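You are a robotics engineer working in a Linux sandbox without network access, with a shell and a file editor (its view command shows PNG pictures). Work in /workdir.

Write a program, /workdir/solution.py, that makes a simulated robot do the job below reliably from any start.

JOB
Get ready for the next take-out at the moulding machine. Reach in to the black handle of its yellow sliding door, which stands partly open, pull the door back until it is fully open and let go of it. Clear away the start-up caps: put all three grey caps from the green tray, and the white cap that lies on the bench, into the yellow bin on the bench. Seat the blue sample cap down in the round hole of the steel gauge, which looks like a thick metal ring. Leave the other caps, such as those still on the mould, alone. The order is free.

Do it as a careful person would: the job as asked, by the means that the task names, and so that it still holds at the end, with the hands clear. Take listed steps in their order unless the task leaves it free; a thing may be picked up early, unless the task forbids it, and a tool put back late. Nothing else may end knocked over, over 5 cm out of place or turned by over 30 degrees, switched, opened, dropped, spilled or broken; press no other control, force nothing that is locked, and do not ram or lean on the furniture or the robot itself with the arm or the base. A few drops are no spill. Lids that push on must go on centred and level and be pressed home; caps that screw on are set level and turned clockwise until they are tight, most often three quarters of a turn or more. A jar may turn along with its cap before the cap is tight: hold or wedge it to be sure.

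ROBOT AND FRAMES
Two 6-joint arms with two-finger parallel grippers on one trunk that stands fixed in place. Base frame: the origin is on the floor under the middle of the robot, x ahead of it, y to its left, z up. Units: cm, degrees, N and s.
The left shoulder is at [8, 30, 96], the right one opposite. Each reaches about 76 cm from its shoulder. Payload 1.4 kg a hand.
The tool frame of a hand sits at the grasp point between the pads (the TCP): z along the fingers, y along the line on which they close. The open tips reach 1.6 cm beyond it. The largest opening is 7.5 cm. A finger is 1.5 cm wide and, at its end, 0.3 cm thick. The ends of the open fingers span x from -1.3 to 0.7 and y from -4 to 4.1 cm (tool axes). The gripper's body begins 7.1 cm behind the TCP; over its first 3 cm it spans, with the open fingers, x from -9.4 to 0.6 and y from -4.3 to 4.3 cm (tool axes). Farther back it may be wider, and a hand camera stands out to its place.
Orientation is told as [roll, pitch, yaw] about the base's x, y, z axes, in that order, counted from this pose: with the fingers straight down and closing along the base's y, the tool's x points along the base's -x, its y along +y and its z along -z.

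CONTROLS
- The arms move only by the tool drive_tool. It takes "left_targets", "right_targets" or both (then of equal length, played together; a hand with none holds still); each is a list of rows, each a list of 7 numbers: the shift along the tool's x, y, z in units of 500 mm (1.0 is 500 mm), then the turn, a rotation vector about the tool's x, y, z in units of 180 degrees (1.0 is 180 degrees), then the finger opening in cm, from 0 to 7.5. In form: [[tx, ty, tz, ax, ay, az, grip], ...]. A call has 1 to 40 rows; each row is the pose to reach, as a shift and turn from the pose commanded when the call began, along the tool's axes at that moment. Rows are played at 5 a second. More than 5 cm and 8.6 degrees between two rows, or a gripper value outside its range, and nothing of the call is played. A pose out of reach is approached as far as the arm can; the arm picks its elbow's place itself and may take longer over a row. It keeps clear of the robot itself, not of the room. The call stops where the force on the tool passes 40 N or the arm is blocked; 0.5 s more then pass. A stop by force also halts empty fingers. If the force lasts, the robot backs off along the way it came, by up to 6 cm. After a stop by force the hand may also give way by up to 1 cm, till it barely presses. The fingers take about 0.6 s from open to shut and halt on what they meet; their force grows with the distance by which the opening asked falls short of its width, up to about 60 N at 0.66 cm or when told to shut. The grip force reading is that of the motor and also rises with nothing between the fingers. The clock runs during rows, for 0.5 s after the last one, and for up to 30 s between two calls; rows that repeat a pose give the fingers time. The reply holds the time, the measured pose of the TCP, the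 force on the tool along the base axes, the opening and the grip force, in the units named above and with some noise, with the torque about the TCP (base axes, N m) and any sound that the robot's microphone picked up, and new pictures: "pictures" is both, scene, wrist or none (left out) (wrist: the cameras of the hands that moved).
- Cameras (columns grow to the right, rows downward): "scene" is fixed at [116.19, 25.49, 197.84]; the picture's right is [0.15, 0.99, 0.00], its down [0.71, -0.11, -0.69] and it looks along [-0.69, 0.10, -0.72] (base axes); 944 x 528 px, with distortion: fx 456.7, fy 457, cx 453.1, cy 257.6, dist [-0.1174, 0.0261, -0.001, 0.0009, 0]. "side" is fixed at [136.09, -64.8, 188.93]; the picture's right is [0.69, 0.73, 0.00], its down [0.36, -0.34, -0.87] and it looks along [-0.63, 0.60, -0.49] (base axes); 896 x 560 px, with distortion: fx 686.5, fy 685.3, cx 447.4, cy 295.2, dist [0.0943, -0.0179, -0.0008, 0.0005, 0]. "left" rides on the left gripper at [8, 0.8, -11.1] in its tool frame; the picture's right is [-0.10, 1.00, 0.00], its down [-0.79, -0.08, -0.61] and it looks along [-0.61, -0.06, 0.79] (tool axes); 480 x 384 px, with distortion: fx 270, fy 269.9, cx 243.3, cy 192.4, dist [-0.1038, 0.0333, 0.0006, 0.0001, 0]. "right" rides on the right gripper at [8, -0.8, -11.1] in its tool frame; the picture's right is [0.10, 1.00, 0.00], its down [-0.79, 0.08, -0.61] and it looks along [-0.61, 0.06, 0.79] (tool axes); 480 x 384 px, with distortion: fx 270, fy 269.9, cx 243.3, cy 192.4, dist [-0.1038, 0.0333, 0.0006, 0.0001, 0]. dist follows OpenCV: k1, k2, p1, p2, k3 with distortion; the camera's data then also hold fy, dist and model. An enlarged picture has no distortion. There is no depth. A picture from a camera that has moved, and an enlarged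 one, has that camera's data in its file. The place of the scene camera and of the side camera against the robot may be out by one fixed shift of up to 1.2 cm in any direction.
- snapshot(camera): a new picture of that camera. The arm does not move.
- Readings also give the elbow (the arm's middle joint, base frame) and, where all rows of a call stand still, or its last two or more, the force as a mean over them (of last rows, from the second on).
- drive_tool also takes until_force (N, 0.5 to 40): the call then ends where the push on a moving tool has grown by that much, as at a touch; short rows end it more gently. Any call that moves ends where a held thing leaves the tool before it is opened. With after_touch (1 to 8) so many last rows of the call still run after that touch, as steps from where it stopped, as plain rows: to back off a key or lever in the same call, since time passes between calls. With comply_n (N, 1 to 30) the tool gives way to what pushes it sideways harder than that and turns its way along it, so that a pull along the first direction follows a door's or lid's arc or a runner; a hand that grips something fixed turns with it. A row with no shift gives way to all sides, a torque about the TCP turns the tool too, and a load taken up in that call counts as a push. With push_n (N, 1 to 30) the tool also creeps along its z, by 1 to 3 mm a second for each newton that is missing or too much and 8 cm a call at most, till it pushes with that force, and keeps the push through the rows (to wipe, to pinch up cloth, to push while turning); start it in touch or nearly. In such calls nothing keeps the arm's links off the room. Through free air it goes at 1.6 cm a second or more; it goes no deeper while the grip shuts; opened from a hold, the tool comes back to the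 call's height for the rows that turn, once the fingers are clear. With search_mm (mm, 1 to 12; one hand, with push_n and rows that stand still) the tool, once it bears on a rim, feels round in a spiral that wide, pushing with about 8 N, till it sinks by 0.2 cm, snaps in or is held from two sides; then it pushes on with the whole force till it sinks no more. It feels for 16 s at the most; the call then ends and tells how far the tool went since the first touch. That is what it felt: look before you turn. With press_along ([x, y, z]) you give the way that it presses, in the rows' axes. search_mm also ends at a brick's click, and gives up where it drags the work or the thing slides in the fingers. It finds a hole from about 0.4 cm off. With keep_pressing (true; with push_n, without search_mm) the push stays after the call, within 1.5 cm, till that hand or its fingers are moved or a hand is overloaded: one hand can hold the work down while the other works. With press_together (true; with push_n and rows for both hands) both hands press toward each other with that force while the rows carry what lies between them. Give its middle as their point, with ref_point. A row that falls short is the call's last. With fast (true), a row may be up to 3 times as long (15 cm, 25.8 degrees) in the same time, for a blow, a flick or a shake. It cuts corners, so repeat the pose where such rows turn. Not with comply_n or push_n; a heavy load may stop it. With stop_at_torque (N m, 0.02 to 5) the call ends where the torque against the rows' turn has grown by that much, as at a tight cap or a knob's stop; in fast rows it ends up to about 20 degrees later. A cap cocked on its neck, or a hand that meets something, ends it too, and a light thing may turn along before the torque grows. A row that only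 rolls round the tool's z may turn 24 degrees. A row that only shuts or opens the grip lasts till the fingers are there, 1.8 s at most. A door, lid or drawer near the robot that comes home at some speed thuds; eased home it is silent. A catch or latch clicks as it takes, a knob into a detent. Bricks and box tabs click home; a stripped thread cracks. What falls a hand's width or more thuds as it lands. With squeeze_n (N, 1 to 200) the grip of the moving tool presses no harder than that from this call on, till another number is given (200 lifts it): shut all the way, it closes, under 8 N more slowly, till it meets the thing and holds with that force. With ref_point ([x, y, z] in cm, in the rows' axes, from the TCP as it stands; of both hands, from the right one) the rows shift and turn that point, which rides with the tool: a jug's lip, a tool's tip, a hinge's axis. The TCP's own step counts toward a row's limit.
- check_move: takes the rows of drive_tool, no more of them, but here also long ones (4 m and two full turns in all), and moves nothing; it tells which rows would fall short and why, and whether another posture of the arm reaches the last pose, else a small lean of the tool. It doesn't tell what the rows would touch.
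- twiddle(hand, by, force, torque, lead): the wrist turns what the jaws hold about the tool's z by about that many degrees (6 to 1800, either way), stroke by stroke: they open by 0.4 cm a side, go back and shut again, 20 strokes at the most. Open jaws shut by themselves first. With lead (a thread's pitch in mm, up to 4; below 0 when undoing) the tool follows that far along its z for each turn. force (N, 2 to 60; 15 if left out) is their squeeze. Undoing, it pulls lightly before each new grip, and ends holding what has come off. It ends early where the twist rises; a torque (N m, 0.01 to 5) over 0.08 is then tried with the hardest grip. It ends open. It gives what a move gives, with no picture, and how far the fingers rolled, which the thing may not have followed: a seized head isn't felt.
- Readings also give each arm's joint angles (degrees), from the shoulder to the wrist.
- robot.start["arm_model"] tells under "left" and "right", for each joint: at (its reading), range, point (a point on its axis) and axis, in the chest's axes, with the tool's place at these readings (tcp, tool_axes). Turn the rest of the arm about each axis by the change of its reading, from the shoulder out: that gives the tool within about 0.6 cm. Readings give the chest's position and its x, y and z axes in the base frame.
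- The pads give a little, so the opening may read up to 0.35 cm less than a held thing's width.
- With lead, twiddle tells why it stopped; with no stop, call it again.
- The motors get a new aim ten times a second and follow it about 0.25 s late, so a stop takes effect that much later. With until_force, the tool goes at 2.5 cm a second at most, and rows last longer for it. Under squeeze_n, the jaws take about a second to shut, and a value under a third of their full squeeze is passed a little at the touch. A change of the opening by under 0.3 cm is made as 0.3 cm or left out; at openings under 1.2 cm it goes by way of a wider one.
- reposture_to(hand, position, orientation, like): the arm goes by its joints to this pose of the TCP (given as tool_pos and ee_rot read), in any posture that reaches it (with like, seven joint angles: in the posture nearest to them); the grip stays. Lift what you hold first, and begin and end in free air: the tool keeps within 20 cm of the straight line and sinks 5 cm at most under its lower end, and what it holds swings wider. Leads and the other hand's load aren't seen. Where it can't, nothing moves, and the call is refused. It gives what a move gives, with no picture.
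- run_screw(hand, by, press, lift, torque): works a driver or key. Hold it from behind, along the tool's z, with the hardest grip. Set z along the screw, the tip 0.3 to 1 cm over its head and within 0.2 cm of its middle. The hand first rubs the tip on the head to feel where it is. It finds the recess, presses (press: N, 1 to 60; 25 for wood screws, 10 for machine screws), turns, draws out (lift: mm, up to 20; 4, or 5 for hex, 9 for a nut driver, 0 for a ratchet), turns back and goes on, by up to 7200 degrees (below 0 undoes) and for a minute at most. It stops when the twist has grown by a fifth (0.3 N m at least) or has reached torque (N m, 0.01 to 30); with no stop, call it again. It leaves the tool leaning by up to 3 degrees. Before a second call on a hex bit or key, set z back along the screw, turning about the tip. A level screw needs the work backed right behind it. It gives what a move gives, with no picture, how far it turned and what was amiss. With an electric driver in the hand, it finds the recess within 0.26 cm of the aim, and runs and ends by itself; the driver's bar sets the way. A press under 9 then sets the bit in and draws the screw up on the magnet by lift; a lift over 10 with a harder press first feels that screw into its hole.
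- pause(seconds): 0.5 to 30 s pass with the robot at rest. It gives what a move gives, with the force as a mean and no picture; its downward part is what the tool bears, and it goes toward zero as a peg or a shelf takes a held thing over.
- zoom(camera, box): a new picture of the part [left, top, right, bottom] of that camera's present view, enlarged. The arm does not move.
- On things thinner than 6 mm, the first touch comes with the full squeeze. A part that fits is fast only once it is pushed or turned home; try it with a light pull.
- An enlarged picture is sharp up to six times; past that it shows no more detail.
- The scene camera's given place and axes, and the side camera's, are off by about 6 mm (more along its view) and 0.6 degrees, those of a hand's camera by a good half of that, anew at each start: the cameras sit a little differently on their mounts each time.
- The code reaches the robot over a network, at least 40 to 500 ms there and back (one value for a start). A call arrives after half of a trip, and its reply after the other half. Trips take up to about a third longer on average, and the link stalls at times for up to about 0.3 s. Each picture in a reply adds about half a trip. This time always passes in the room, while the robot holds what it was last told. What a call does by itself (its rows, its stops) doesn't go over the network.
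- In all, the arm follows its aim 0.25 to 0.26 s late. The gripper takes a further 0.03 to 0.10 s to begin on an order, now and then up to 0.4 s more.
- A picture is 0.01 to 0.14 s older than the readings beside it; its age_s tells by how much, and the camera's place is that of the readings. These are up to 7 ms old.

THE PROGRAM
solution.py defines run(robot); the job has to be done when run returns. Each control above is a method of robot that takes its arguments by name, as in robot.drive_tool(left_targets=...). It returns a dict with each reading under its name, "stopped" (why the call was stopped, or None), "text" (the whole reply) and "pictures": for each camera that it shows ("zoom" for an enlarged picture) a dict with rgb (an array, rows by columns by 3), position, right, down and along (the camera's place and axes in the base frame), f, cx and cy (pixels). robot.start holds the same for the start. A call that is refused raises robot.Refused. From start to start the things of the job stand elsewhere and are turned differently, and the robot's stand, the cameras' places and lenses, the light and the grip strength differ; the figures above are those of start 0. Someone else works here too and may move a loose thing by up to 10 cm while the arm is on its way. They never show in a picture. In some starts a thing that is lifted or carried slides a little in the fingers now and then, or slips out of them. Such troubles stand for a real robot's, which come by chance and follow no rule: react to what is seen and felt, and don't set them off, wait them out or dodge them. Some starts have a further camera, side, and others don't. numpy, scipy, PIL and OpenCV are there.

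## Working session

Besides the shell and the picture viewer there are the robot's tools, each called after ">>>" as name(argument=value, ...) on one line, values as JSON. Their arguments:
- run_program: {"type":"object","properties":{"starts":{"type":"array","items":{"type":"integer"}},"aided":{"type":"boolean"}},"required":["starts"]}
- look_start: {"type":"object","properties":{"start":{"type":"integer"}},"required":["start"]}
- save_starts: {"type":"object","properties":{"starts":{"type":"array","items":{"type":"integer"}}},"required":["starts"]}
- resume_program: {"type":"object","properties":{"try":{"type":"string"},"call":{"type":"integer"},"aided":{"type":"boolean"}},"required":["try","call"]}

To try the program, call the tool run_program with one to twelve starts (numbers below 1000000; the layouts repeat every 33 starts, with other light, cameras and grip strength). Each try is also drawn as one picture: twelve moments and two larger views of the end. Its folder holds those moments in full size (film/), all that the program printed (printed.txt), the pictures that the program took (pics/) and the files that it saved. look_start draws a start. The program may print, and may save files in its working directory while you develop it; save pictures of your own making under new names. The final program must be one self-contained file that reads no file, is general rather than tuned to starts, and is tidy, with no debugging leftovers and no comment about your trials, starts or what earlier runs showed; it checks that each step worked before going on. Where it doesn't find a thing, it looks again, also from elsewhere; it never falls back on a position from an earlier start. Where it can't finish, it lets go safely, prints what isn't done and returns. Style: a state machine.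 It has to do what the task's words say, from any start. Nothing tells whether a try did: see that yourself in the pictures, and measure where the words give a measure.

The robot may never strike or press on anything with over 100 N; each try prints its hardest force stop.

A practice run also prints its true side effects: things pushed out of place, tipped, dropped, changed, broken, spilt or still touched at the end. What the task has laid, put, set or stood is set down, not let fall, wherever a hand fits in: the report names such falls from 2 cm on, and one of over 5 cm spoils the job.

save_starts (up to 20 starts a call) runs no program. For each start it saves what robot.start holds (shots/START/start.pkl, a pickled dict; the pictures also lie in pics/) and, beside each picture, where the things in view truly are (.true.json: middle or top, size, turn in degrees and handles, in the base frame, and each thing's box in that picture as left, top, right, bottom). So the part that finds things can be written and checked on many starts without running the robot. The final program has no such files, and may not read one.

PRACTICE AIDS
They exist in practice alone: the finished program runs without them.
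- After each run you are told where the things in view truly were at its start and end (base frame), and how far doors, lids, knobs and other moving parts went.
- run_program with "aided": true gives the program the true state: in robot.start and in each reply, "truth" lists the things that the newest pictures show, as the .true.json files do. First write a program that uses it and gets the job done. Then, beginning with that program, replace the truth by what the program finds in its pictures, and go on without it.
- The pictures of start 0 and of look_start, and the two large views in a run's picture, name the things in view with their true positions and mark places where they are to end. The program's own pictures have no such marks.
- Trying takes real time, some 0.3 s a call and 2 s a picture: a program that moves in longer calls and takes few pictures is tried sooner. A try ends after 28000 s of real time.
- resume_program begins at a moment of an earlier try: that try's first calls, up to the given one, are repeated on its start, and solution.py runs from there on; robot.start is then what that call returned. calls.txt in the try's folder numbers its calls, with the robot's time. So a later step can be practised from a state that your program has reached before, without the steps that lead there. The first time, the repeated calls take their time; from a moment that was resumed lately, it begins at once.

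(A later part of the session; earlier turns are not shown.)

```bash
cd /workdir; cat > tab.py <<'E'
import json,pickle,sys,numpy as np
for s in range(33):
    t=json.load(open(f'shots/{s}/pics/000_scene.true.json'))['things']
    st=pickle.load(open(f'shots/{s}/start.pkl','rb'))
    print('==',s,list(st['pictures']),st['left_tool_pos'],st['chest position'], 'scene',st['pictures']['scene']['position'],st['pictures']['scene']['f'],st['pictures']['scene']['rgb'].shape, st['pictures']['left']['rgb'].shape,st['pictures']['left']['f'])
    for x in t:
        if 'handles' in x: print('   ',x['name'],x['centre'],x['handles'],x['axis'],x['now'],x['shut_open'])
        elif x['name']=='ribbed cap': print('   cap',x['centre'],x['size'],x['tilt'],end=';')
        elif 'centre' in x: print('   ',x['name'],x['centre'],x['size'],x['yaw'])
        else: print('   ',x)
E
python3 tab.py
```

```text
== 0 ['scene', 'right', 'left', 'side'] [39.67, 30.15, 88.53] [0.0, 0.01, 96.03] scene [116.19  25.49 197.84] 456.7 (528, 944, 3) (384, 480, 3) 270.0
    yellow safety door [6.4, 70.6, 151.0] [[54.2, 65.3, 122.2]] [-1.0, 0.0, 0.0] 50.0 [0.0, 82.0]
   cap [47.0, 26.9, 75.7] [5.8, 5.8, 2.6] 0;    yellow regrind bin [62.6, -1.3, 79.0] [20.0, 16.0, 10.0] 0.0
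   cap [53.5, 27.2, 75.7] [5.8, 5.8, 2.6] 0;   cap [47.2, 20.4, 75.7] [5.8, 5.8, 2.6] 0;   cap [46.0, 38.0, 75.3] [5.8, 5.8, 2.6] 0;    {'name': 'bore of the cup gauge', 'top': [59.0, 40.4, 74.4], 'size': [5.8, 5.8], 'yaw': 0.0}
   cap [33.7, 10.9, 75.3] [5.8, 5.8, 2.6] 0;    green cap tray [57.0, 21.4, 75.7] [29.0, 21.0, 3.5] 0.0
    cup gauge [59.0, 40.4, 75.0] [9.2, 9.2, 2.0] 0.0
    left bench drawer [65.0, 8.3, 61.6] [[65.0, -9.3, 64.0]] [0.0, -1.0, 0.0] 0.0 [0.0, 36.0]
== 1 ['scene', 'right', 'left', 'side'] [39.94, 29.94, 88.55] [0.01, -0.0, 96.03] scene [132.15  11.8  171.3 ] 468.8 (528, 944, 3) (384, 480, 3) 270.0
    yellow safety door [6.4, 55.6, 151.0] [[54.2, 50.3, 122.2]] [-1.0, 0.0, 0.0] 50.0 [0.0, 82.0]
   cap [47.0, 25.6, 75.7] [5.8, 5.8, 2.6] 0;    yellow regrind bin [60.9, -8.5, 79.0] [20.0, 16.0, 10.0] 60.0
   cap [53.5, 25.9, 75.7] [5.8, 5.8, 2.6] 0;   cap [47.2, 19.1, 75.7] [5.8, 5.8, 2.6] 0;   cap [49.9, 35.5, 75.3] [5.8, 5.8, 2.6] 0;    {'name': 'bore of the cup gauge', 'top': [59.0, 39.1, 74.4], 'size': [5.8, 5.8], 'yaw': 0.0}
   cap [38.5, -11.9, 75.3] [5.8, 5.8, 2.6] 0;    green cap tray [57.0, 20.1, 75.7] [29.0, 21.0, 3.5] 0.0
    cup gauge [59.0, 39.1, 75.0] [9.2, 9.2, 2.0] 0.0
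    left bench drawer [65.0, -6.7, 61.6] [[65.0, -24.3, 64.0]] [0.0, -1.0, 0.0] 0.0 [0.0, 36.0]
== 2 ['scene', 'right', 'left', 'side'] [39.79, 30.34, 88.55] [0.01, 0.01, 95.99] scene [129.02 -12.78 183.9 ] 418.7 (528, 944, 3) (384, 480, 3) 270.0
    yellow safety door [6.4, 55.6, 151.0] [[54.2, 50.3, 122.2]] [-1.0, 0.0, 0.0] 50.0 [0.0, 82.0]
   cap [47.0, 17.7, 75.7] [5.8, 5.8, 2.6] 0;    yellow regrind bin [73.5, -14.5, 79.0] [20.0, 16.0, 10.0] 171.0
   cap [53.5, 18.0, 75.7] [5.8, 5.8, 2.6] 0;   cap [47.2, 11.2, 75.7] [5.8, 5.8, 2.6] 0;   cap [41.7, 30.4, 75.3] [5.8, 5.8, 2.6] 0;    {'name': 'bore of the cup gauge', 'top': [59.0, 31.2, 74.4], 'size': [5.8, 5.8], 'yaw': 0.0}
   cap [34.7, -4.9, 75.3] [5.8, 5.8, 2.6] 0;    cup gauge [59.0, 31.2, 75.0] [9.2, 9.2, 2.0] 0.0
    green cap tray [57.0, 12.2, 75.7] [29.0, 21.0, 3.5] 0.0
    left bench drawer [65.0, -6.7, 61.6] [[65.0, -24.3, 64.0]] [0.0, -1.0, 0.0] 0.0 [0.0, 36.0]
== 3 ['scene', 'right', 'left', 'side'] [39.63, 30.02, 88.75] [0.01, -0.03, 95.99] scene [-53.57  47.89 180.78] 659.7 (528, 944, 3) (384, 480, 3) 270.0
    yellow safety door [1.4, 70.6, 151.0] [[49.2, 65.3, 122.2]] [-1.0, 0.0, 0.0] 50.0 [0.0, 82.0]
   cap [38.1, 37.5, 75.7] [5.8, 5.8, 2.6] 0;    yellow regrind bin [58.3, 9.1, 79.0] [20.0, 16.0, 10.0] 6.0
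   cap [44.6, 37.8, 75.7] [5.8, 5.8, 2.6] 0;   cap [38.3, 31.0, 75.7] [5.8, 5.8, 2.6] 0;   cap [35.7, 60.6, 75.3] [5.8, 5.8, 2.6] 0;    {'name': 'bore of the cup gauge', 'top': [50.1, 51.0, 74.4], 'size': [5.8, 5.8], 'yaw': 0.0}
   cap [30.7, -1.7, 75.3] [5.8, 5.8, 2.6] 0;    green cap tray [48.1, 32.0, 75.7] [29.0, 21.0, 3.5] 0.0
    cup gauge [50.1, 51.0, 75.0] [9.2, 9.2, 2.0] 0.0
    left bench drawer [60.0, 8.3, 61.6] [[60.0, -9.3, 64.0]] [0.0, -1.0, 0.0] 0.0 [0.0, 36.0]
== 4 ['scene', 'right', 'left', 'side'] [39.6, 30.03, 88.68] [-0.01, -0.02, 95.99] scene [120.42  43.03 195.07] 468.1 (528, 944, 3) (384, 480, 3) 270.0
    yellow safety door [1.4, 70.6, 151.0] [[49.2, 65.3, 122.2]] [-1.0, 0.0, 0.0] 50.0 [0.0, 82.0]
   cap [45.8, 37.5, 75.7] [5.8, 5.8, 2.6] 0;    yellow regrind bin [65.8, 3.2, 79.0] [20.0, 16.0, 10.0] -139.0
   cap [52.3, 37.8, 75.7] [5.8, 5.8, 2.6] 0;   cap [46.0, 31.0, 75.7] [5.8, 5.8, 2.6] 0;   cap [33.0, 47.3, 75.3] [5.8, 5.8, 2.6] 0;    {'name': 'bore of the cup gauge', 'top': [57.8, 51.0, 74.4], 'size': [5.8, 5.8], 'yaw': 0.0}
   cap [42.2, 16.2, 75.3] [5.8, 5.8, 2.6] 0;    green cap tray [55.8, 32.0, 75.7] [29.0, 21.0, 3.5] 0.0
    cup gauge [57.8, 51.0, 75.0] [9.2, 9.2, 2.0] 0.0
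    left bench drawer [60.0, 8.3, 61.6] [[60.0, -9.3, 64.0]] [0.0, -1.0, 0.0] 0.0 [0.0, 36.0]
== 5 ['scene', 'right', 'left', 'side'] [39.73, 29.96, 88.62] [0.0, 0.01, 95.99] scene [ 74.19 -65.34 179.99] 464.9 (528, 944, 3) (384, 480, 3) 270.0
    yellow safety door [1.4, 65.6, 151.0] [[49.2, 60.3, 122.2]] [-1.0, 0.0, 0.0] 50.0 [0.0, 82.0]
   cap [42.0, 28.1, 75.7] [5.8, 5.8, 2.6] 0;    yellow regrind bin [58.1, -1.7, 79.0] [20.0, 16.0, 10.0] -23.0
   cap [48.5, 28.4, 75.7] [5.8, 5.8, 2.6] 0;   cap [42.2, 21.6, 75.7] [5.8, 5.8, 2.6] 0;   cap [30.2, 38.1, 75.3] [5.8, 5.8, 2.6] 0;    {'name': 'bore of the cup gauge', 'top': [54.0, 41.6, 74.4], 'size': [5.8, 5.8], 'yaw': 0.0}
   cap [38.5, -5.1, 75.3] [5.8, 5.8, 2.6] 0;    green cap tray [52.0, 22.6, 75.7] [29.0, 21.0, 3.5] 0.0
    cup gauge [54.0, 41.6, 75.0] [9.2, 9.2, 2.0] 0.0
    left bench drawer [60.0, 3.3, 61.6] [[60.0, -14.3, 64.0]] [0.0, -1.0, 0.0] 0.0 [0.0, 36.0]
== 6 ['scene', 'right', 'left', 'side'] [39.39, 30.25, 89.04] [-0.0, -0.01, 96.02] scene [122.91  17.99 184.5 ] 457.9 (528, 944, 3) (384, 480, 3) 270.0
    yellow safety door [6.4, 55.6, 151.0] [[54.2, 50.3, 122.2]] [-1.0, 0.0, 0.0] 50.0 [0.0, 82.0]
   cap [47.0, 27.0, 75.7] [5.8, 5.8, 2.6] 0;    yellow regrind bin [62.8, -3.7, 79.0] [20.0, 16.0, 10.0] -110.0
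   cap [53.5, 27.3, 75.7] [5.8, 5.8, 2.6] 0;   cap [47.2, 20.5, 75.7] [5.8, 5.8, 2.6] 0;   cap [38.3, 37.7, 75.3] [5.8, 5.8, 2.6] 0;    {'name': 'bore of the cup gauge', 'top': [59.0, 40.5, 74.4], 'size': [5.8, 5.8], 'yaw': 0.0}
   cap [44.0, -11.1, 75.3] [5.8, 5.8, 2.6] 0;    green cap tray [57.0, 21.5, 75.7] [29.0, 21.0, 3.5] 0.0
    cup gauge [59.0, 40.5, 75.0] [9.2, 9.2, 2.0] 0.0
    left bench drawer [65.0, -6.7, 61.6] [[65.0, -24.3, 64.0]] [0.0, -1.0, 0.0] 0.0 [0.0, 36.0]
== 7 ['scene', 'right', 'left', 'side'] [39.81, 29.98, 88.55] [-0.02, 0.01, 95.99] scene [126.66   6.69 179.95] 481.7 (528, 944, 3) (384, 480, 3) 270.0
    yellow safety door [1.4, 75.6, 151.0] [[49.2, 70.3, 122.2]] [-1.0, 0.0, 0.0] 50.0 [0.0, 82.0]
   cap [42.0, 36.2, 75.7] [5.8, 5.8, 2.6] 0;    yellow regrind bin [57.4, 6.3, 79.0] [20.0, 16.0, 10.0] 93.0
   cap [48.5, 36.5, 75.7] [5.8, 5.8, 2.6] 0;   cap [42.2, 29.7, 75.7] [5.8, 5.8, 2.6] 0;   cap [33.2, 58.8, 75.3] [5.8, 5.8, 2.6] 0;    {'name': 'bore of the cup gauge', 'top': [54.0, 49.7, 74.4], 'size': [5.8, 5.8], 'yaw': 0.0}
   cap [29.7, 19.4, 75.3] [5.8, 5.8, 2.6] 0;    green cap tray [52.0, 30.7, 75.7] [29.0, 21.0, 3.5] 0.0
    cup gauge [54.0, 49.7, 75.0] [9.2, 9.2, 2.0] 0.0
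    left bench drawer [60.0, 13.3, 61.6] [[60.0, -4.3, 64.0]] [0.0, -1.0, 0.0] 0.0 [0.0, 36.0]
== 8 ['scene', 'right', 'left', 'side'] [39.73, 30.05, 88.61] [0.0, -0.01, 96.0] scene [125.03 -23.84 173.67] 488.6 (528, 944, 3) (384, 480, 3) 270.0
    yellow safety door [1.4, 70.6, 151.0] [[49.2, 65.3, 122.2]] [-1.0, 0.0, 0.0] 50.0 [0.0, 82.0]
   cap [42.0, 33.9, 75.7] [5.8, 5.8, 2.6] 0;    yellow regrind bin [60.7, 4.9, 79.0] [20.0, 16.0, 10.0] 19.0
   cap [48.5, 34.2, 75.7] [5.8, 5.8, 2.6] 0;   cap [42.2, 27.4, 75.7] [5.8, 5.8, 2.6] 0;   cap [39.8, 51.3, 75.3] [5.8, 5.8, 2.6] 0;    {'name': 'bore of the cup gauge', 'top': [54.0, 47.4, 74.4], 'size': [5.8, 5.8], 'yaw': 0.0}
   cap [32.3, 5.0, 75.3] [5.8, 5.8, 2.6] 0;    green cap tray [52.0, 28.4, 75.7] [29.0, 21.0, 3.5] 0.0
    cup gauge [54.0, 47.4, 75.0] [9.2, 9.2, 2.0] 0.0
    left bench drawer [60.0, 8.3, 61.6] [[60.0, -9.3, 64.0]] [0.0, -1.0, 0.0] 0.0 [0.0, 36.0]
== 9 ['scene', 'right', 'left', 'side'] [39.71, 30.23, 88.54] [0.0, -0.02, 96.02] scene [134.51  12.19 185.99] 463.0 (528, 944, 3) (384, 480, 3) 270.0
    yellow safety door [26.4, 45.6, 151.0] [[74.2, 40.3, 122.2]] [-1.0, 0.0, 0.0] 50.0 [0.0, 82.0]
   cap [60.2, 12.5, 75.7] [5.8, 5.8, 2.6] 0;    yellow regrind bin [76.3, -20.8, 79.0] [20.0, 16.0, 10.0] -55.0
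   cap [66.7, 12.8, 75.7] [5.8, 5.8, 2.6] 0;   cap [60.4, 6.0, 75.7] [5.8, 5.8, 2.6] 0;   cap [54.7, 36.2, 75.3] [5.8, 5.8, 2.6] 0;    {'name': 'bore of the cup gauge', 'top': [72.2, 26.0, 74.4], 'size': [5.8, 5.8], 'yaw': 0.0}
   cap [57.4, -22.6, 75.3] [5.8, 5.8, 2.6] 0;    cup gauge [72.2, 26.0, 75.0] [9.2, 9.2, 2.0] 0.0
    green cap tray [70.2, 7.0, 75.7] [29.0, 21.0, 3.5] 0.0
== 10 ['scene', 'right', 'left', 'side'] [39.72, 29.98, 88.54] [0.01, -0.01, 96.0] scene [151.93  63.31 197.29] 630.3 (528, 944, 3) (384, 480, 3) 270.0
    yellow safety door [1.4, 70.6, 151.0] [[49.2, 65.3, 122.2]] [-1.0, 0.0, 0.0] 50.0 [0.0, 82.0]
   cap [42.0, 32.5, 75.7] [5.8, 5.8, 2.6] 0;    yellow regrind bin [59.8, 6.3, 79.0] [20.0, 16.0, 10.0] 0.0
   cap [48.5, 32.8, 75.7] [5.8, 5.8, 2.6] 0;   cap [42.2, 26.0, 75.7] [5.8, 5.8, 2.6] 0;   cap [41.4, 55.8, 75.3] [5.8, 5.8, 2.6] 0;    {'name': 'bore of the cup gauge', 'top': [54.0, 46.0, 74.4], 'size': [5.8, 5.8], 'yaw': 0.0}
   cap [32.9, 13.0, 75.3] [5.8, 5.8, 2.6] 0;    green cap tray [52.0, 27.0, 75.7] [29.0, 21.0, 3.5] 0.0
    cup gauge [54.0, 46.0, 75.0] [9.2, 9.2, 2.0] 0.0
    left bench drawer [60.0, 8.3, 61.6] [[60.0, -9.3, 64.0]] [0.0, -1.0, 0.0] 0.0 [0.0, 36.0]
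== 11 ['scene', 'right', 'left', 'side'] [39.67, 29.97, 88.48] [-0.01, 0.0, 96.0] scene [127.51  29.15 228.78] 597.9 (528, 944, 3) (384, 480, 3) 270.0
    yellow safety door [1.4, 70.6, 151.0] [[49.2, 65.3, 122.2]] [-1.0, 0.0, 0.0] 50.0 [0.0, 82.0]
   cap [42.0, 32.1, 75.7] [5.8, 5.8, 2.6] 0;    yellow regrind bin [56.1, 0.7, 79.0] [20.0, 16.0, 10.0] 2.0
   cap [48.5, 32.4, 75.7] [5.8, 5.8, 2.6] 0;   cap [42.2, 25.6, 75.7] [5.8, 5.8, 2.6] 0;   cap [30.7, 40.0, 75.3] [5.8, 5.8, 2.6] 0;    {'name': 'bore of the cup gauge', 'top': [54.0, 45.6, 74.4], 'size': [5.8, 5.8], 'yaw': 0.0}
   cap [36.7, 8.8, 75.3] [5.8, 5.8, 2.6] 0;    green cap tray [52.0, 26.6, 75.7] [29.0, 21.0, 3.5] 0.0
    cup gauge [54.0, 45.6, 75.0] [9.2, 9.2, 2.0] 0.0
    left bench drawer [60.0, 8.3, 61.6] [[60.0, -9.3, 64.0]] [0.0, -1.0, 0.0] 0.0 [0.0, 36.0]
== 12 ['scene', 'right', 'left', 'side'] [39.85, 30.1, 88.51] [-0.0, -0.0, 95.99] scene [149.3   16.34 219.38] 571.6 (528, 944, 3) (384, 480, 3) 270.0
    yellow safety door [6.4, 70.6, 151.0] [[54.2, 65.3, 122.2]] [-1.0, 0.0, 0.0] 50.0 [0.0, 82.0]
   cap [51.8, 37.5, 75.7] [5.8, 5.8, 2.6] 0;    yellow regrind bin [67.5, 0.8, 79.0] [20.0, 16.0, 10.0] 171.0
   cap [58.3, 37.8, 75.7] [5.8, 5.8, 2.6] 0;   cap [52.0, 31.0, 75.7] [5.8, 5.8, 2.6] 0;   cap [39.6, 43.7, 75.3] [5.8, 5.8, 2.6] 0;    {'name': 'bore of the cup gauge', 'top': [63.8, 51.0, 74.4], 'size': [5.8, 5.8], 'yaw': 0.0}
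   cap [37.8, 2.8, 75.3] [5.8, 5.8, 2.6] 0;    green cap tray [61.8, 32.0, 75.7] [29.0, 21.0, 3.5] 0.0
    cup gauge [63.8, 51.0, 75.0] [9.2, 9.2, 2.0] 0.0
    left bench drawer [65.0, 8.3, 61.6] [[65.0, -9.3, 64.0]] [0.0, -1.0, 0.0] 0.0 [0.0, 36.0]
== 13 ['scene', 'right', 'left', 'side'] [39.8, 29.87, 88.49] [-0.01, 0.01, 95.98] scene [ 96.59 -59.54 220.65] 555.6 (528, 944, 3) (384, 480, 3) 270.0
    yellow safety door [6.4, 55.6, 151.0] [[54.2, 50.3, 122.2]] [-1.0, 0.0, 0.0] 50.0 [0.0, 82.0]
   cap [37.4, 22.5, 75.7] [5.8, 5.8, 2.6] 0;    yellow regrind bin [53.9, -12.8, 79.0] [20.0, 16.0, 10.0] -148.0
   cap [43.9, 22.8, 75.7] [5.8, 5.8, 2.6] 0;   cap [37.6, 16.0, 75.7] [5.8, 5.8, 2.6] 0;   cap [32.5, 34.9, 75.3] [5.8, 5.8, 2.6] 0;    {'name': 'bore of the cup gauge', 'top': [49.4, 36.0, 74.4], 'size': [5.8, 5.8], 'yaw': 0.0}
   cap [33.4, -7.5, 75.3] [5.8, 5.8, 2.6] 0;    cup gauge [49.4, 36.0, 75.0] [9.2, 9.2, 2.0] 0.0
    green cap tray [47.4, 17.0, 75.7] [29.0, 21.0, 3.5] 0.0
    left bench drawer [65.0, -6.7, 61.6] [[65.0, -24.3, 64.0]] [0.0, -1.0, 0.0] 0.0 [0.0, 36.0]
== 14 ['scene', 'right', 'left', 'side'] [39.97, 29.94, 88.61] [0.0, -0.01, 96.01] scene [102.38  14.87 201.5 ] 445.3 (528, 944, 3) (384, 480, 3) 270.0
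    yellow safety door [6.4, 55.6, 151.0] [[54.2, 50.3, 122.2]] [-1.0, 0.0, 0.0] 50.0 [0.0, 82.0]
   cap [39.6, 22.5, 75.7] [5.8, 5.8, 2.6] 0;    yellow regrind bin [58.4, -7.2, 79.0] [20.0, 16.0, 10.0] -146.0
   cap [46.1, 22.8, 75.7] [5.8, 5.8, 2.6] 0;   cap [39.8, 16.0, 75.7] [5.8, 5.8, 2.6] 0;   cap [41.4, 47.4, 75.3] [5.8, 5.8, 2.6] 0;    {'name': 'bore of the cup gauge', 'top': [51.6, 36.0, 74.4], 'size': [5.8, 5.8], 'yaw': 0.0}
   cap [34.0, 0.9, 75.3] [5.8, 5.8, 2.6] 0;    cup gauge [51.6, 36.0, 75.0] [9.2, 9.2, 2.0] 0.0
    green cap tray [49.6, 17.0, 75.7] [29.0, 21.0, 3.5] 0.0
    left bench drawer [65.0, -6.7, 61.6] [[65.0, -24.3, 64.0]] [0.0, -1.0, 0.0] 0.0 [0.0, 36.0]
== 15 ['scene', 'right', 'left', 'side'] [39.82, 30.07, 88.55] [-0.0, -0.02, 96.0] scene [182.43  37.77 233.85] 665.9 (528, 944, 3) (384, 480, 3) 270.0
    yellow safety door [1.4, 65.6, 151.0] [[49.2, 60.3, 122.2]] [-1.0, 0.0, 0.0] 50.0 [0.0, 82.0]
   cap [38.7, 32.5, 75.7] [5.8, 5.8, 2.6] 0;    yellow regrind bin [61.8, -3.3, 79.0] [20.0, 16.0, 10.0] 36.0
   cap [45.2, 32.8, 75.7] [5.8, 5.8, 2.6] 0;   cap [38.9, 26.0, 75.7] [5.8, 5.8, 2.6] 0;   cap [38.9, 54.6, 75.3] [5.8, 5.8, 2.6] 0;    {'name': 'bore of the cup gauge', 'top': [50.7, 46.0, 74.4], 'size': [5.8, 5.8], 'yaw': 0.0}
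   cap [39.6, 2.0, 75.3] [5.8, 5.8, 2.6] 0;    green cap tray [48.7, 27.0, 75.7] [29.0, 21.0, 3.5] 0.0
    cup gauge [50.7, 46.0, 75.0] [9.2, 9.2, 2.0] 0.0
    left bench drawer [60.0, 3.3, 61.6] [[60.0, -14.3, 64.0]] [0.0, -1.0, 0.0] 0.0 [0.0, 36.0]
== 16 ['scene', 'right', 'left', 'side'] [39.65, 30.11, 88.66] [0.01, 0.01, 96.0] scene [123.82  29.66 181.1 ] 478.1 (528, 944, 3) (384, 480, 3) 270.0
    yellow safety door [1.4, 65.6, 151.0] [[49.2, 60.3, 122.2]] [-1.0, 0.0, 0.0] 50.0 [0.0, 82.0]
   cap [42.0, 22.6, 75.7] [5.8, 5.8, 2.6] 0;    yellow regrind bin [58.0, -4.9, 79.0] [20.0, 16.0, 10.0] 0.0
   cap [48.5, 22.9, 75.7] [5.8, 5.8, 2.6] 0;   cap [42.2, 16.1, 75.7] [5.8, 5.8, 2.6] 0;   cap [30.4, 40.1, 75.3] [5.8, 5.8, 2.6] 0;    {'name': 'bore of the cup gauge', 'top': [54.0, 36.1, 74.4], 'size': [5.8, 5.8], 'yaw': 0.0}
   cap [28.6, 2.8, 75.3] [5.8, 5.8, 2.6] 0;    cup gauge [54.0, 36.1, 75.0] [9.2, 9.2, 2.0] 0.0
    green cap tray [52.0, 17.1, 75.7] [29.0, 21.0, 3.5] 0.0
    left bench drawer [60.0, 3.3, 61.6] [[60.0, -14.3, 64.0]] [0.0, -1.0, 0.0] 0.0 [0.0, 36.0]
== 17 ['scene', 'right', 'left', 'side'] [39.62, 30.27, 88.58] [0.0, -0.0, 96.0] scene [109.65 -18.17 191.19] 416.0 (528, 944, 3) (384, 480, 3) 270.0
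    yellow safety door [6.4, 55.6, 151.0] [[54.2, 50.3, 122.2]] [-1.0, 0.0, 0.0] 50.0 [0.0, 82.0]
   cap [47.0, 11.7, 75.7] [5.8, 5.8, 2.6] 0;    yellow regrind bin [63.0, -15.8, 79.0] [20.0, 16.0, 10.0] 0.0
   cap [53.5, 12.0, 75.7] [5.8, 5.8, 2.6] 0;   cap [47.2, 5.2, 75.7] [5.8, 5.8, 2.6] 0;   cap [43.2, 37.3, 75.3] [5.8, 5.8, 2.6] 0;    {'name': 'bore of the cup gauge', 'top': [59.0, 25.2, 74.4], 'size': [5.8, 5.8], 'yaw': 0.0}
   cap [41.6, -14.5, 75.3] [5.8, 5.8, 2.6] 0;    cup gauge [59.0, 25.2, 75.0] [9.2, 9.2, 2.0] 0.0
    green cap tray [57.0, 6.2, 75.7] [29.0, 21.0, 3.5] 0.0
    left bench drawer [65.0, -6.7, 61.6] [[65.0, -24.3, 64.0]] [0.0, -1.0, 0.0] 0.0 [0.0, 36.0]
== 18 ['scene', 'right', 'left', 'side'] [39.89, 29.9, 88.48] [0.02, -0.01, 95.99] scene [109.69 -34.92 185.14] 458.7 (528, 944, 3) (384, 480, 3) 270.0
    yellow safety door [1.4, 65.6, 151.0] [[49.2, 60.3, 122.2]] [-1.0, 0.0, 0.0] 50.0 [0.0, 82.0]
   cap [36.7, 32.5, 75.7] [5.8, 5.8, 2.6] 0;    yellow regrind bin [62.9, -3.1, 79.0] [20.0, 16.0, 10.0] 60.0
   cap [43.2, 32.8, 75.7] [5.8, 5.8, 2.6] 0;   cap [36.9, 26.0, 75.7] [5.8, 5.8, 2.6] 0;   cap [37.8, 55.3, 75.3] [5.8, 5.8, 2.6] 0;    {'name': 'bore of the cup gauge', 'top': [48.7, 46.0, 74.4], 'size': [5.8, 5.8], 'yaw': 0.0}
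   cap [28.6, 11.4, 75.3] [5.8, 5.8, 2.6] 0;    green cap tray [46.7, 27.0, 75.7] [29.0, 21.0, 3.5] 0.0
    cup gauge [48.7, 46.0, 75.0] [9.2, 9.2, 2.0] 0.0
    left bench drawer [60.0, 3.3, 61.6] [[60.0, -14.3, 64.0]] [0.0, -1.0, 0.0] 0.0 [0.0, 36.0]
== 19 ['scene', 'right', 'left', 'side'] [39.85, 30.03, 88.59] [0.0, 0.0, 96.01] scene [134.78  30.66 179.11] 471.7 (528, 944, 3) (384, 480, 3) 270.0
    yellow safety door [1.4, 70.6, 151.0] [[49.2, 65.3, 122.2]] [-1.0, 0.0, 0.0] 50.0 [0.0, 82.0]
   cap [36.7, 37.5, 75.7] [5.8, 5.8, 2.6] 0;    yellow regrind bin [64.3, 3.2, 79.0] [20.0, 16.0, 10.0] -132.0
   cap [43.2, 37.8, 75.7] [5.8, 5.8, 2.6] 0;   cap [36.9, 31.0, 75.7] [5.8, 5.8, 2.6] 0;   cap [34.5, 54.1, 75.3] [5.8, 5.8, 2.6] 0;    {'name': 'bore of the cup gauge', 'top': [48.7, 51.0, 74.4], 'size': [5.8, 5.8], 'yaw': 0.0}
   cap [40.9, 9.8, 75.3] [5.8, 5.8, 2.6] 0;    green cap tray [46.7, 32.0, 75.7] [29.0, 21.0, 3.5] 0.0
    cup gauge [48.7, 51.0, 75.0] [9.2, 9.2, 2.0] 0.0
    left bench drawer [60.0, 8.3, 61.6] [[60.0, -9.3, 64.0]] [0.0, -1.0, 0.0] 0.0 [0.0, 36.0]
== 20 ['scene', 'right', 'left', 'side'] [39.65, 29.96, 88.58] [-0.0, 0.01, 96.01] scene [101.63 -30.59 190.78] 449.9 (528, 944, 3) (384, 480, 3) 270.0
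    yellow safety door [1.4, 70.6, 151.0] [[49.2, 65.3, 122.2]] [-1.0, 0.0, 0.0] 50.0 [0.0, 82.0]
   cap [42.0, 26.9, 75.7] [5.8, 5.8, 2.6] 0;    yellow regrind bin [58.0, -0.6, 79.0] [20.0, 16.0, 10.0] 0.0
   cap [48.5, 27.2, 75.7] [5.8, 5.8, 2.6] 0;   cap [42.2, 20.4, 75.7] [5.8, 5.8, 2.6] 0;   cap [43.4, 50.0, 75.3] [5.8, 5.8, 2.6] 0;    {'name': 'bore of the cup gauge', 'top': [54.0, 40.4, 74.4], 'size': [5.8, 5.8], 'yaw': 0.0}
   cap [34.9, -3.4, 75.3] [5.8, 5.8, 2.6] 0;    green cap tray [52.0, 21.4, 75.7] [29.0, 21.0, 3.5] 0.0
    cup gauge [54.0, 40.4, 75.0] [9.2, 9.2, 2.0] 0.0
    left bench drawer [60.0, 8.3, 61.6] [[60.0, -9.3, 64.0]] [0.0, -1.0, 0.0] 0.0 [0.0, 36.0]
== 21 ['scene', 'right', 'left', 'side'] [39.37, 29.94, 89.12] [0.0, 0.0, 95.99] scene [102.83 -20.22 195.5 ] 441.9 (528, 944, 3) (384, 480, 3) 270.0
    yellow safety door [1.4, 70.6, 151.0] [[49.2, 65.3, 122.2]] [-1.0, 0.0, 0.0] 50.0 [0.0, 82.0]
   cap [42.0, 27.4, 75.7] [5.8, 5.8, 2.6] 0;    yellow regrind bin [58.0, -0.1, 79.0] [20.0, 16.0, 10.0] 0.0
   cap [48.5, 27.7, 75.7] [5.8, 5.8, 2.6] 0;   cap [42.2, 20.9, 75.7] [5.8, 5.8, 2.6] 0;   cap [41.8, 49.1, 75.3] [5.8, 5.8, 2.6] 0;    {'name': 'bore of the cup gauge', 'top': [54.0, 40.9, 74.4], 'size': [5.8, 5.8], 'yaw': 0.0}
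   cap [35.8, 3.1, 75.3] [5.8, 5.8, 2.6] 0;    green cap tray [52.0, 21.9, 75.7] [29.0, 21.0, 3.5] 0.0
    cup gauge [54.0, 40.9, 75.0] [9.2, 9.2, 2.0] 0.0
    left bench drawer [60.0, 8.3, 61.6] [[60.0, -9.3, 64.0]] [0.0, -1.0, 0.0] 0.0 [0.0, 36.0]
== 22 ['scene', 'right', 'left', 'side'] [39.71, 29.99, 88.5] [0.02, -0.0, 96.0] scene [175.    28.06 196.4 ] 581.2 (528, 944, 3) (384, 480, 3) 270.0
    yellow safety door [1.4, 70.6, 151.0] [[49.2, 65.3, 122.2]] [-1.0, 0.0, 0.0] 50.0 [0.0, 82.0]
   cap [47.4, 37.5, 75.7] [5.8, 5.8, 2.6] 0;    yellow regrind bin [75.8, 6.1, 79.0] [20.0, 16.0, 10.0] 152.0
   cap [53.9, 37.8, 75.7] [5.8, 5.8, 2.6] 0;   cap [47.6, 31.0, 75.7] [5.8, 5.8, 2.6] 0;   cap [46.8, 61.3, 75.3] [5.8, 5.8, 2.6] 0;    {'name': 'bore of the cup gauge', 'top': [59.4, 51.0, 74.4], 'size': [5.8, 5.8], 'yaw': 0.0}
   cap [41.3, -0.7, 75.3] [5.8, 5.8, 2.6] 0;    green cap tray [57.4, 32.0, 75.7] [29.0, 21.0, 3.5] 0.0
    cup gauge [59.4, 51.0, 75.0] [9.2, 9.2, 2.0] 0.0
    left bench drawer [60.0, 8.3, 61.6] [[60.0, -9.3, 64.0]] [0.0, -1.0, 0.0] 0.0 [0.0, 36.0]
== 23 ['scene', 'right', 'left', 'side'] [39.81, 30.08, 88.59] [0.01, 0.01, 96.0] scene [-58.9   52.81 170.52] 658.7 (528, 944, 3) (384, 480, 3) 270.0
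    yellow safety door [1.4, 70.6, 151.0] [[49.2, 65.3, 122.2]] [-1.0, 0.0, 0.0] 50.0 [0.0, 82.0]
   cap [38.5, 37.5, 75.7] [5.8, 5.8, 2.6] 0;    yellow regrind bin [60.1, 4.5, 79.0] [20.0, 16.0, 10.0] -81.0
   cap [45.0, 37.8, 75.7] [5.8, 5.8, 2.6] 0;   cap [38.7, 31.0, 75.7] [5.8, 5.8, 2.6] 0;   cap [38.6, 54.3, 75.3] [5.8, 5.8, 2.6] 0;    {'name': 'bore of the cup gauge', 'top': [50.5, 51.0, 74.4], 'size': [5.8, 5.8], 'yaw': 0.0}
   cap [42.8, 3.8, 75.3] [5.8, 5.8, 2.6] 0;    green cap tray [48.5, 32.0, 75.7] [29.0, 21.0, 3.5] 0.0
    cup gauge [50.5, 51.0, 75.0] [9.2, 9.2, 2.0] 0.0
    left bench drawer [60.0, 8.3, 61.6] [[60.0, -9.3, 64.0]] [0.0, -1.0, 0.0] 0.0 [0.0, 36.0]
== 24 ['scene', 'right', 'left', 'side'] [39.76, 29.96, 88.52] [-0.01, 0.01, 95.99] scene [ 98.29 -20.91 198.64] 467.3 (528, 944, 3) (384, 480, 3) 270.0
    yellow safety door [1.4, 70.6, 151.0] [[49.2, 65.3, 122.2]] [-1.0, 0.0, 0.0] 50.0 [0.0, 82.0]
   cap [45.9, 37.5, 75.7] [5.8, 5.8, 2.6] 0;    yellow regrind bin [57.6, 8.9, 79.0] [20.0, 16.0, 10.0] 179.0
   cap [52.4, 37.8, 75.7] [5.8, 5.8, 2.6] 0;   cap [46.1, 31.0, 75.7] [5.8, 5.8, 2.6] 0;   cap [48.0, 51.7, 75.3] [5.8, 5.8, 2.6] 0;    {'name': 'bore of the cup gauge', 'top': [57.9, 51.0, 74.4], 'size': [5.8, 5.8], 'yaw': 0.0}
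   cap [35.8, 20.5, 75.3] [5.8, 5.8, 2.6] 0;    green cap tray [55.9, 32.0, 75.7] [29.0, 21.0, 3.5] 0.0
    cup gauge [57.9, 51.0, 75.0] [9.2, 9.2, 2.0] 0.0
    left bench drawer [60.0, 8.3, 61.6] [[60.0, -9.3, 64.0]] [0.0, -1.0, 0.0] 0.0 [0.0, 36.0]
== 25 ['scene', 'right', 'left', 'side'] [39.92, 30.22, 88.49] [0.02, -0.0, 96.0] scene [129.41 -35.25 176.21] 430.0 (528, 944, 3) (384, 480, 3) 270.0
    yellow safety door [26.4, 45.6, 151.0] [[74.2, 40.3, 122.2]] [-1.0, 0.0, 0.0] 50.0 [0.0, 82.0]
   cap [56.4, 12.5, 75.7] [5.8, 5.8, 2.6] 0;    yellow regrind bin [74.9, -23.4, 79.0] [20.0, 16.0, 10.0] 8.0
   cap [62.9, 12.8, 75.7] [5.8, 5.8, 2.6] 0;   cap [56.6, 6.0, 75.7] [5.8, 5.8, 2.6] 0;   cap [64.7, 35.7, 75.3] [5.8, 5.8, 2.6] 0;    {'name': 'bore of the cup gauge', 'top': [68.4, 26.0, 74.4], 'size': [5.8, 5.8], 'yaw': 0.0}
   cap [57.7, -17.7, 75.3] [5.8, 5.8, 2.6] 0;    cup gauge [68.4, 26.0, 75.0] [9.2, 9.2, 2.0] 0.0
    green cap tray [66.4, 7.0, 75.7] [29.0, 21.0, 3.5] 0.0
== 26 ['scene', 'right', 'left', 'side'] [39.92, 30.02, 88.61] [-0.02, 0.01, 95.99] scene [155.74   2.35 198.35] 600.2 (528, 944, 3) (384, 480, 3) 270.0
    yellow safety door [1.4, 70.6, 151.0] [[49.2, 65.3, 122.2]] [-1.0, 0.0, 0.0] 50.0 [0.0, 82.0]
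   cap [37.8, 37.5, 75.7] [5.8, 5.8, 2.6] 0;    yellow regrind bin [59.0, 5.4, 79.0] [20.0, 16.0, 10.0] 87.0
   cap [44.3, 37.8, 75.7] [5.8, 5.8, 2.6] 0;   cap [38.0, 31.0, 75.7] [5.8, 5.8, 2.6] 0;   cap [31.4, 48.8, 75.3] [5.8, 5.8, 2.6] 0;    {'name': 'bore of the cup gauge', 'top': [49.8, 51.0, 74.4], 'size': [5.8, 5.8], 'yaw': 0.0}
   cap [30.5, 13.9, 75.3] [5.8, 5.8, 2.6] 0;    green cap tray [47.8, 32.0, 75.7] [29.0, 21.0, 3.5] 0.0
    cup gauge [49.8, 51.0, 75.0] [9.2, 9.2, 2.0] 0.0
    left bench drawer [60.0, 8.3, 61.6] [[60.0, -9.3, 64.0]] [0.0, -1.0, 0.0] 0.0 [0.0, 36.0]
== 27 ['scene', 'right', 'left', 'side'] [39.83, 29.98, 88.58] [0.0, -0.0, 96.0] scene [157.85 -92.34 206.95] 665.9 (528, 944, 3) (384, 480, 3) 270.0
    yellow safety door [1.4, 65.6, 151.0] [[49.2, 60.3, 122.2]] [-1.0, 0.0, 0.0] 50.0 [0.0, 82.0]
   cap [31.1, 32.5, 75.7] [5.8, 5.8, 2.6] 0;    yellow regrind bin [59.9, -0.3, 79.0] [20.0, 16.0, 10.0] 160.0
   cap [37.6, 32.8, 75.7] [5.8, 5.8, 2.6] 0;   cap [31.3, 26.0, 75.7] [5.8, 5.8, 2.6] 0;   cap [39.0, 56.6, 75.3] [5.8, 5.8, 2.6] 0;    {'name': 'bore of the cup gauge', 'top': [43.1, 46.0, 74.4], 'size': [5.8, 5.8], 'yaw': 0.0}
   cap [31.4, -1.6, 75.3] [5.8, 5.8, 2.6] 0;    green cap tray [41.1, 27.0, 75.7] [29.0, 21.0, 3.5] 0.0
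    cup gauge [43.1, 46.0, 75.0] [9.2, 9.2, 2.0] 0.0
    left bench drawer [60.0, 3.3, 61.6] [[60.0, -14.3, 64.0]] [0.0, -1.0, 0.0] 0.0 [0.0, 36.0]
== 28 ['scene', 'right', 'left', 'side'] [39.8, 30.03, 88.59] [0.01, 0.01, 96.0] scene [119.67 -44.79 167.63] 492.1 (528, 944, 3) (384, 480, 3) 270.0
    yellow safety door [21.4, 60.6, 151.0] [[69.2, 55.3, 122.2]] [-1.0, 0.0, 0.0] 50.0 [0.0, 82.0]
   cap [51.5, 27.5, 75.7] [5.8, 5.8, 2.6] 0;    yellow regrind bin [64.8, -5.4, 79.0] [20.0, 16.0, 10.0] 3.0
   cap [58.0, 27.8, 75.7] [5.8, 5.8, 2.6] 0;   cap [51.7, 21.0, 75.7] [5.8, 5.8, 2.6] 0;   cap [49.2, 45.6, 75.3] [5.8, 5.8, 2.6] 0;    {'name': 'bore of the cup gauge', 'top': [63.5, 41.0, 74.4], 'size': [5.8, 5.8], 'yaw': 0.0}
   cap [47.8, 4.2, 75.3] [5.8, 5.8, 2.6] 0;    green cap tray [61.5, 22.0, 75.7] [29.0, 21.0, 3.5] 0.0
    cup gauge [63.5, 41.0, 75.0] [9.2, 9.2, 2.0] 0.0
== 29 ['scene', 'right', 'left', 'side'] [39.77, 29.95, 88.52] [0.0, -0.01, 96.01] scene [126.37 -25.19 184.14] 445.9 (528, 944, 3) (384, 480, 3) 270.0
    yellow safety door [21.4, 60.6, 151.0] [[69.2, 55.3, 122.2]] [-1.0, 0.0, 0.0] 50.0 [0.0, 82.0]
   cap [62.0, 20.4, 75.7] [5.8, 5.8, 2.6] 0;    yellow regrind bin [73.6, -7.1, 79.0] [20.0, 16.0, 10.0] -4.0
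   cap [68.5, 20.7, 75.7] [5.8, 5.8, 2.6] 0;   cap [62.2, 13.9, 75.7] [5.8, 5.8, 2.6] 0;   cap [61.5, 47.4, 75.3] [5.8, 5.8, 2.6] 0;    {'name': 'bore of the cup gauge', 'top': [74.0, 33.9, 74.4], 'size': [5.8, 5.8], 'yaw': 0.0}
   cap [50.0, -13.9, 75.3] [5.8, 5.8, 2.6] 0;    cup gauge [74.0, 33.9, 75.0] [9.2, 9.2, 2.0] 0.0
    green cap tray [72.0, 14.9, 75.7] [29.0, 21.0, 3.5] 0.0
== 30 ['scene', 'right', 'left', 'side'] [39.76, 30.08, 88.6] [-0.01, 0.01, 96.01] scene [117.9   36.12 194.58] 466.5 (528, 944, 3) (384, 480, 3) 270.0
    yellow safety door [1.4, 70.6, 151.0] [[49.2, 65.3, 122.2]] [-1.0, 0.0, 0.0] 50.0 [0.0, 82.0]
   cap [46.5, 37.5, 75.7] [5.8, 5.8, 2.6] 0;    yellow regrind bin [61.5, 2.9, 79.0] [20.0, 16.0, 10.0] -165.0
   cap [53.0, 37.8, 75.7] [5.8, 5.8, 2.6] 0;   cap [46.7, 31.0, 75.7] [5.8, 5.8, 2.6] 0;   cap [34.1, 53.7, 75.3] [5.8, 5.8, 2.6] 0;    {'name': 'bore of the cup gauge', 'top': [58.5, 51.0, 74.4], 'size': [5.8, 5.8], 'yaw': 0.0}
   cap [37.1, 11.3, 75.3] [5.8, 5.8, 2.6] 0;    green cap tray [56.5, 32.0, 75.7] [29.0, 21.0, 3.5] 0.0
    cup gauge [58.5, 51.0, 75.0] [9.2, 9.2, 2.0] 0.0
    left bench drawer [60.0, 8.3, 61.6] [[60.0, -9.3, 64.0]] [0.0, -1.0, 0.0] 0.0 [0.0, 36.0]
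== 31 ['scene', 'right', 'left', 'side'] [39.81, 30.02, 88.54] [-0.0, -0.0, 96.0] scene [108.33  47.56 202.06] 475.4 (528, 944, 3) (384, 480, 3) 270.0
    yellow safety door [1.4, 70.6, 151.0] [[49.2, 65.3, 122.2]] [-1.0, 0.0, 0.0] 50.0 [0.0, 82.0]
   cap [46.5, 37.5, 75.7] [5.8, 5.8, 2.6] 0;    yellow regrind bin [63.6, 6.3, 79.0] [20.0, 16.0, 10.0] 19.0
   cap [53.0, 37.8, 75.7] [5.8, 5.8, 2.6] 0;   cap [46.7, 31.0, 75.7] [5.8, 5.8, 2.6] 0;   cap [36.3, 39.3, 75.3] [5.8, 5.8, 2.6] 0;    {'name': 'bore of the cup gauge', 'top': [58.5, 51.0, 74.4], 'size': [5.8, 5.8], 'yaw': 0.0}
   cap [29.7, 13.8, 75.3] [5.8, 5.8, 2.6] 0;    green cap tray [56.5, 32.0, 75.7] [29.0, 21.0, 3.5] 0.0
    cup gauge [58.5, 51.0, 75.0] [9.2, 9.2, 2.0] 0.0
    left bench drawer [60.0, 8.3, 61.6] [[60.0, -9.3, 64.0]] [0.0, -1.0, 0.0] 0.0 [0.0, 36.0]
== 32 ['scene', 'right', 'left', 'side'] [39.31, 29.95, 89.08] [0.01, -0.01, 96.0] scene [102.24  -6.21 205.26] 431.6 (528, 944, 3) (384, 480, 3) 270.0
    yellow safety door [6.4, 70.6, 151.0] [[54.2, 65.3, 122.2]] [-1.0, 0.0, 0.0] 50.0 [0.0, 82.0]
   cap [47.0, 26.2, 75.7] [5.8, 5.8, 2.6] 0;    yellow regrind bin [63.0, -1.3, 79.0] [20.0, 16.0, 10.0] 0.0
   cap [53.5, 26.5, 75.7] [5.8, 5.8, 2.6] 0;   cap [47.2, 19.7, 75.7] [5.8, 5.8, 2.6] 0;   cap [47.3, 45.4, 75.3] [5.8, 5.8, 2.6] 0;    {'name': 'bore of the cup gauge', 'top': [59.0, 39.7, 74.4], 'size': [5.8, 5.8], 'yaw': 0.0}
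   cap [46.1, 2.2, 75.3] [5.8, 5.8, 2.6] 0;    green cap tray [57.0, 20.7, 75.7] [29.0, 21.0, 3.5] 0.0
    cup gauge [59.0, 39.7, 75.0] [9.2, 9.2, 2.0] 0.0
    left bench drawer [65.0, 8.3, 61.6] [[65.0, -9.3, 64.0]] [0.0, -1.0, 0.0] 0.0 [0.0, 36.0]
```

```bash
cd /workdir; mkdir -p v; python3 -c "
import cv2,numpy as np
for k in range(3):
    ims=[cv2.resize(cv2.imread(f'shots/{s}/pics/000_scene.png'),(630,352),interpolation=cv2.INTER_AREA) for s in range(k*12,min(33,k*12+12))]
    for i,im in enumerate(ims): cv2.putText(im,str(k*12+i),(5,25),0,0.8,(0,0,255),2)
    while len(ims)<12: ims.append(ims[0]*0)
    cv2.imwrite(f'v/sheet{k}.png',np.vstack([np.hstack(ims[i*3:i*3+3]) for i in range(4)]))
"
```

```text
(no output)
```

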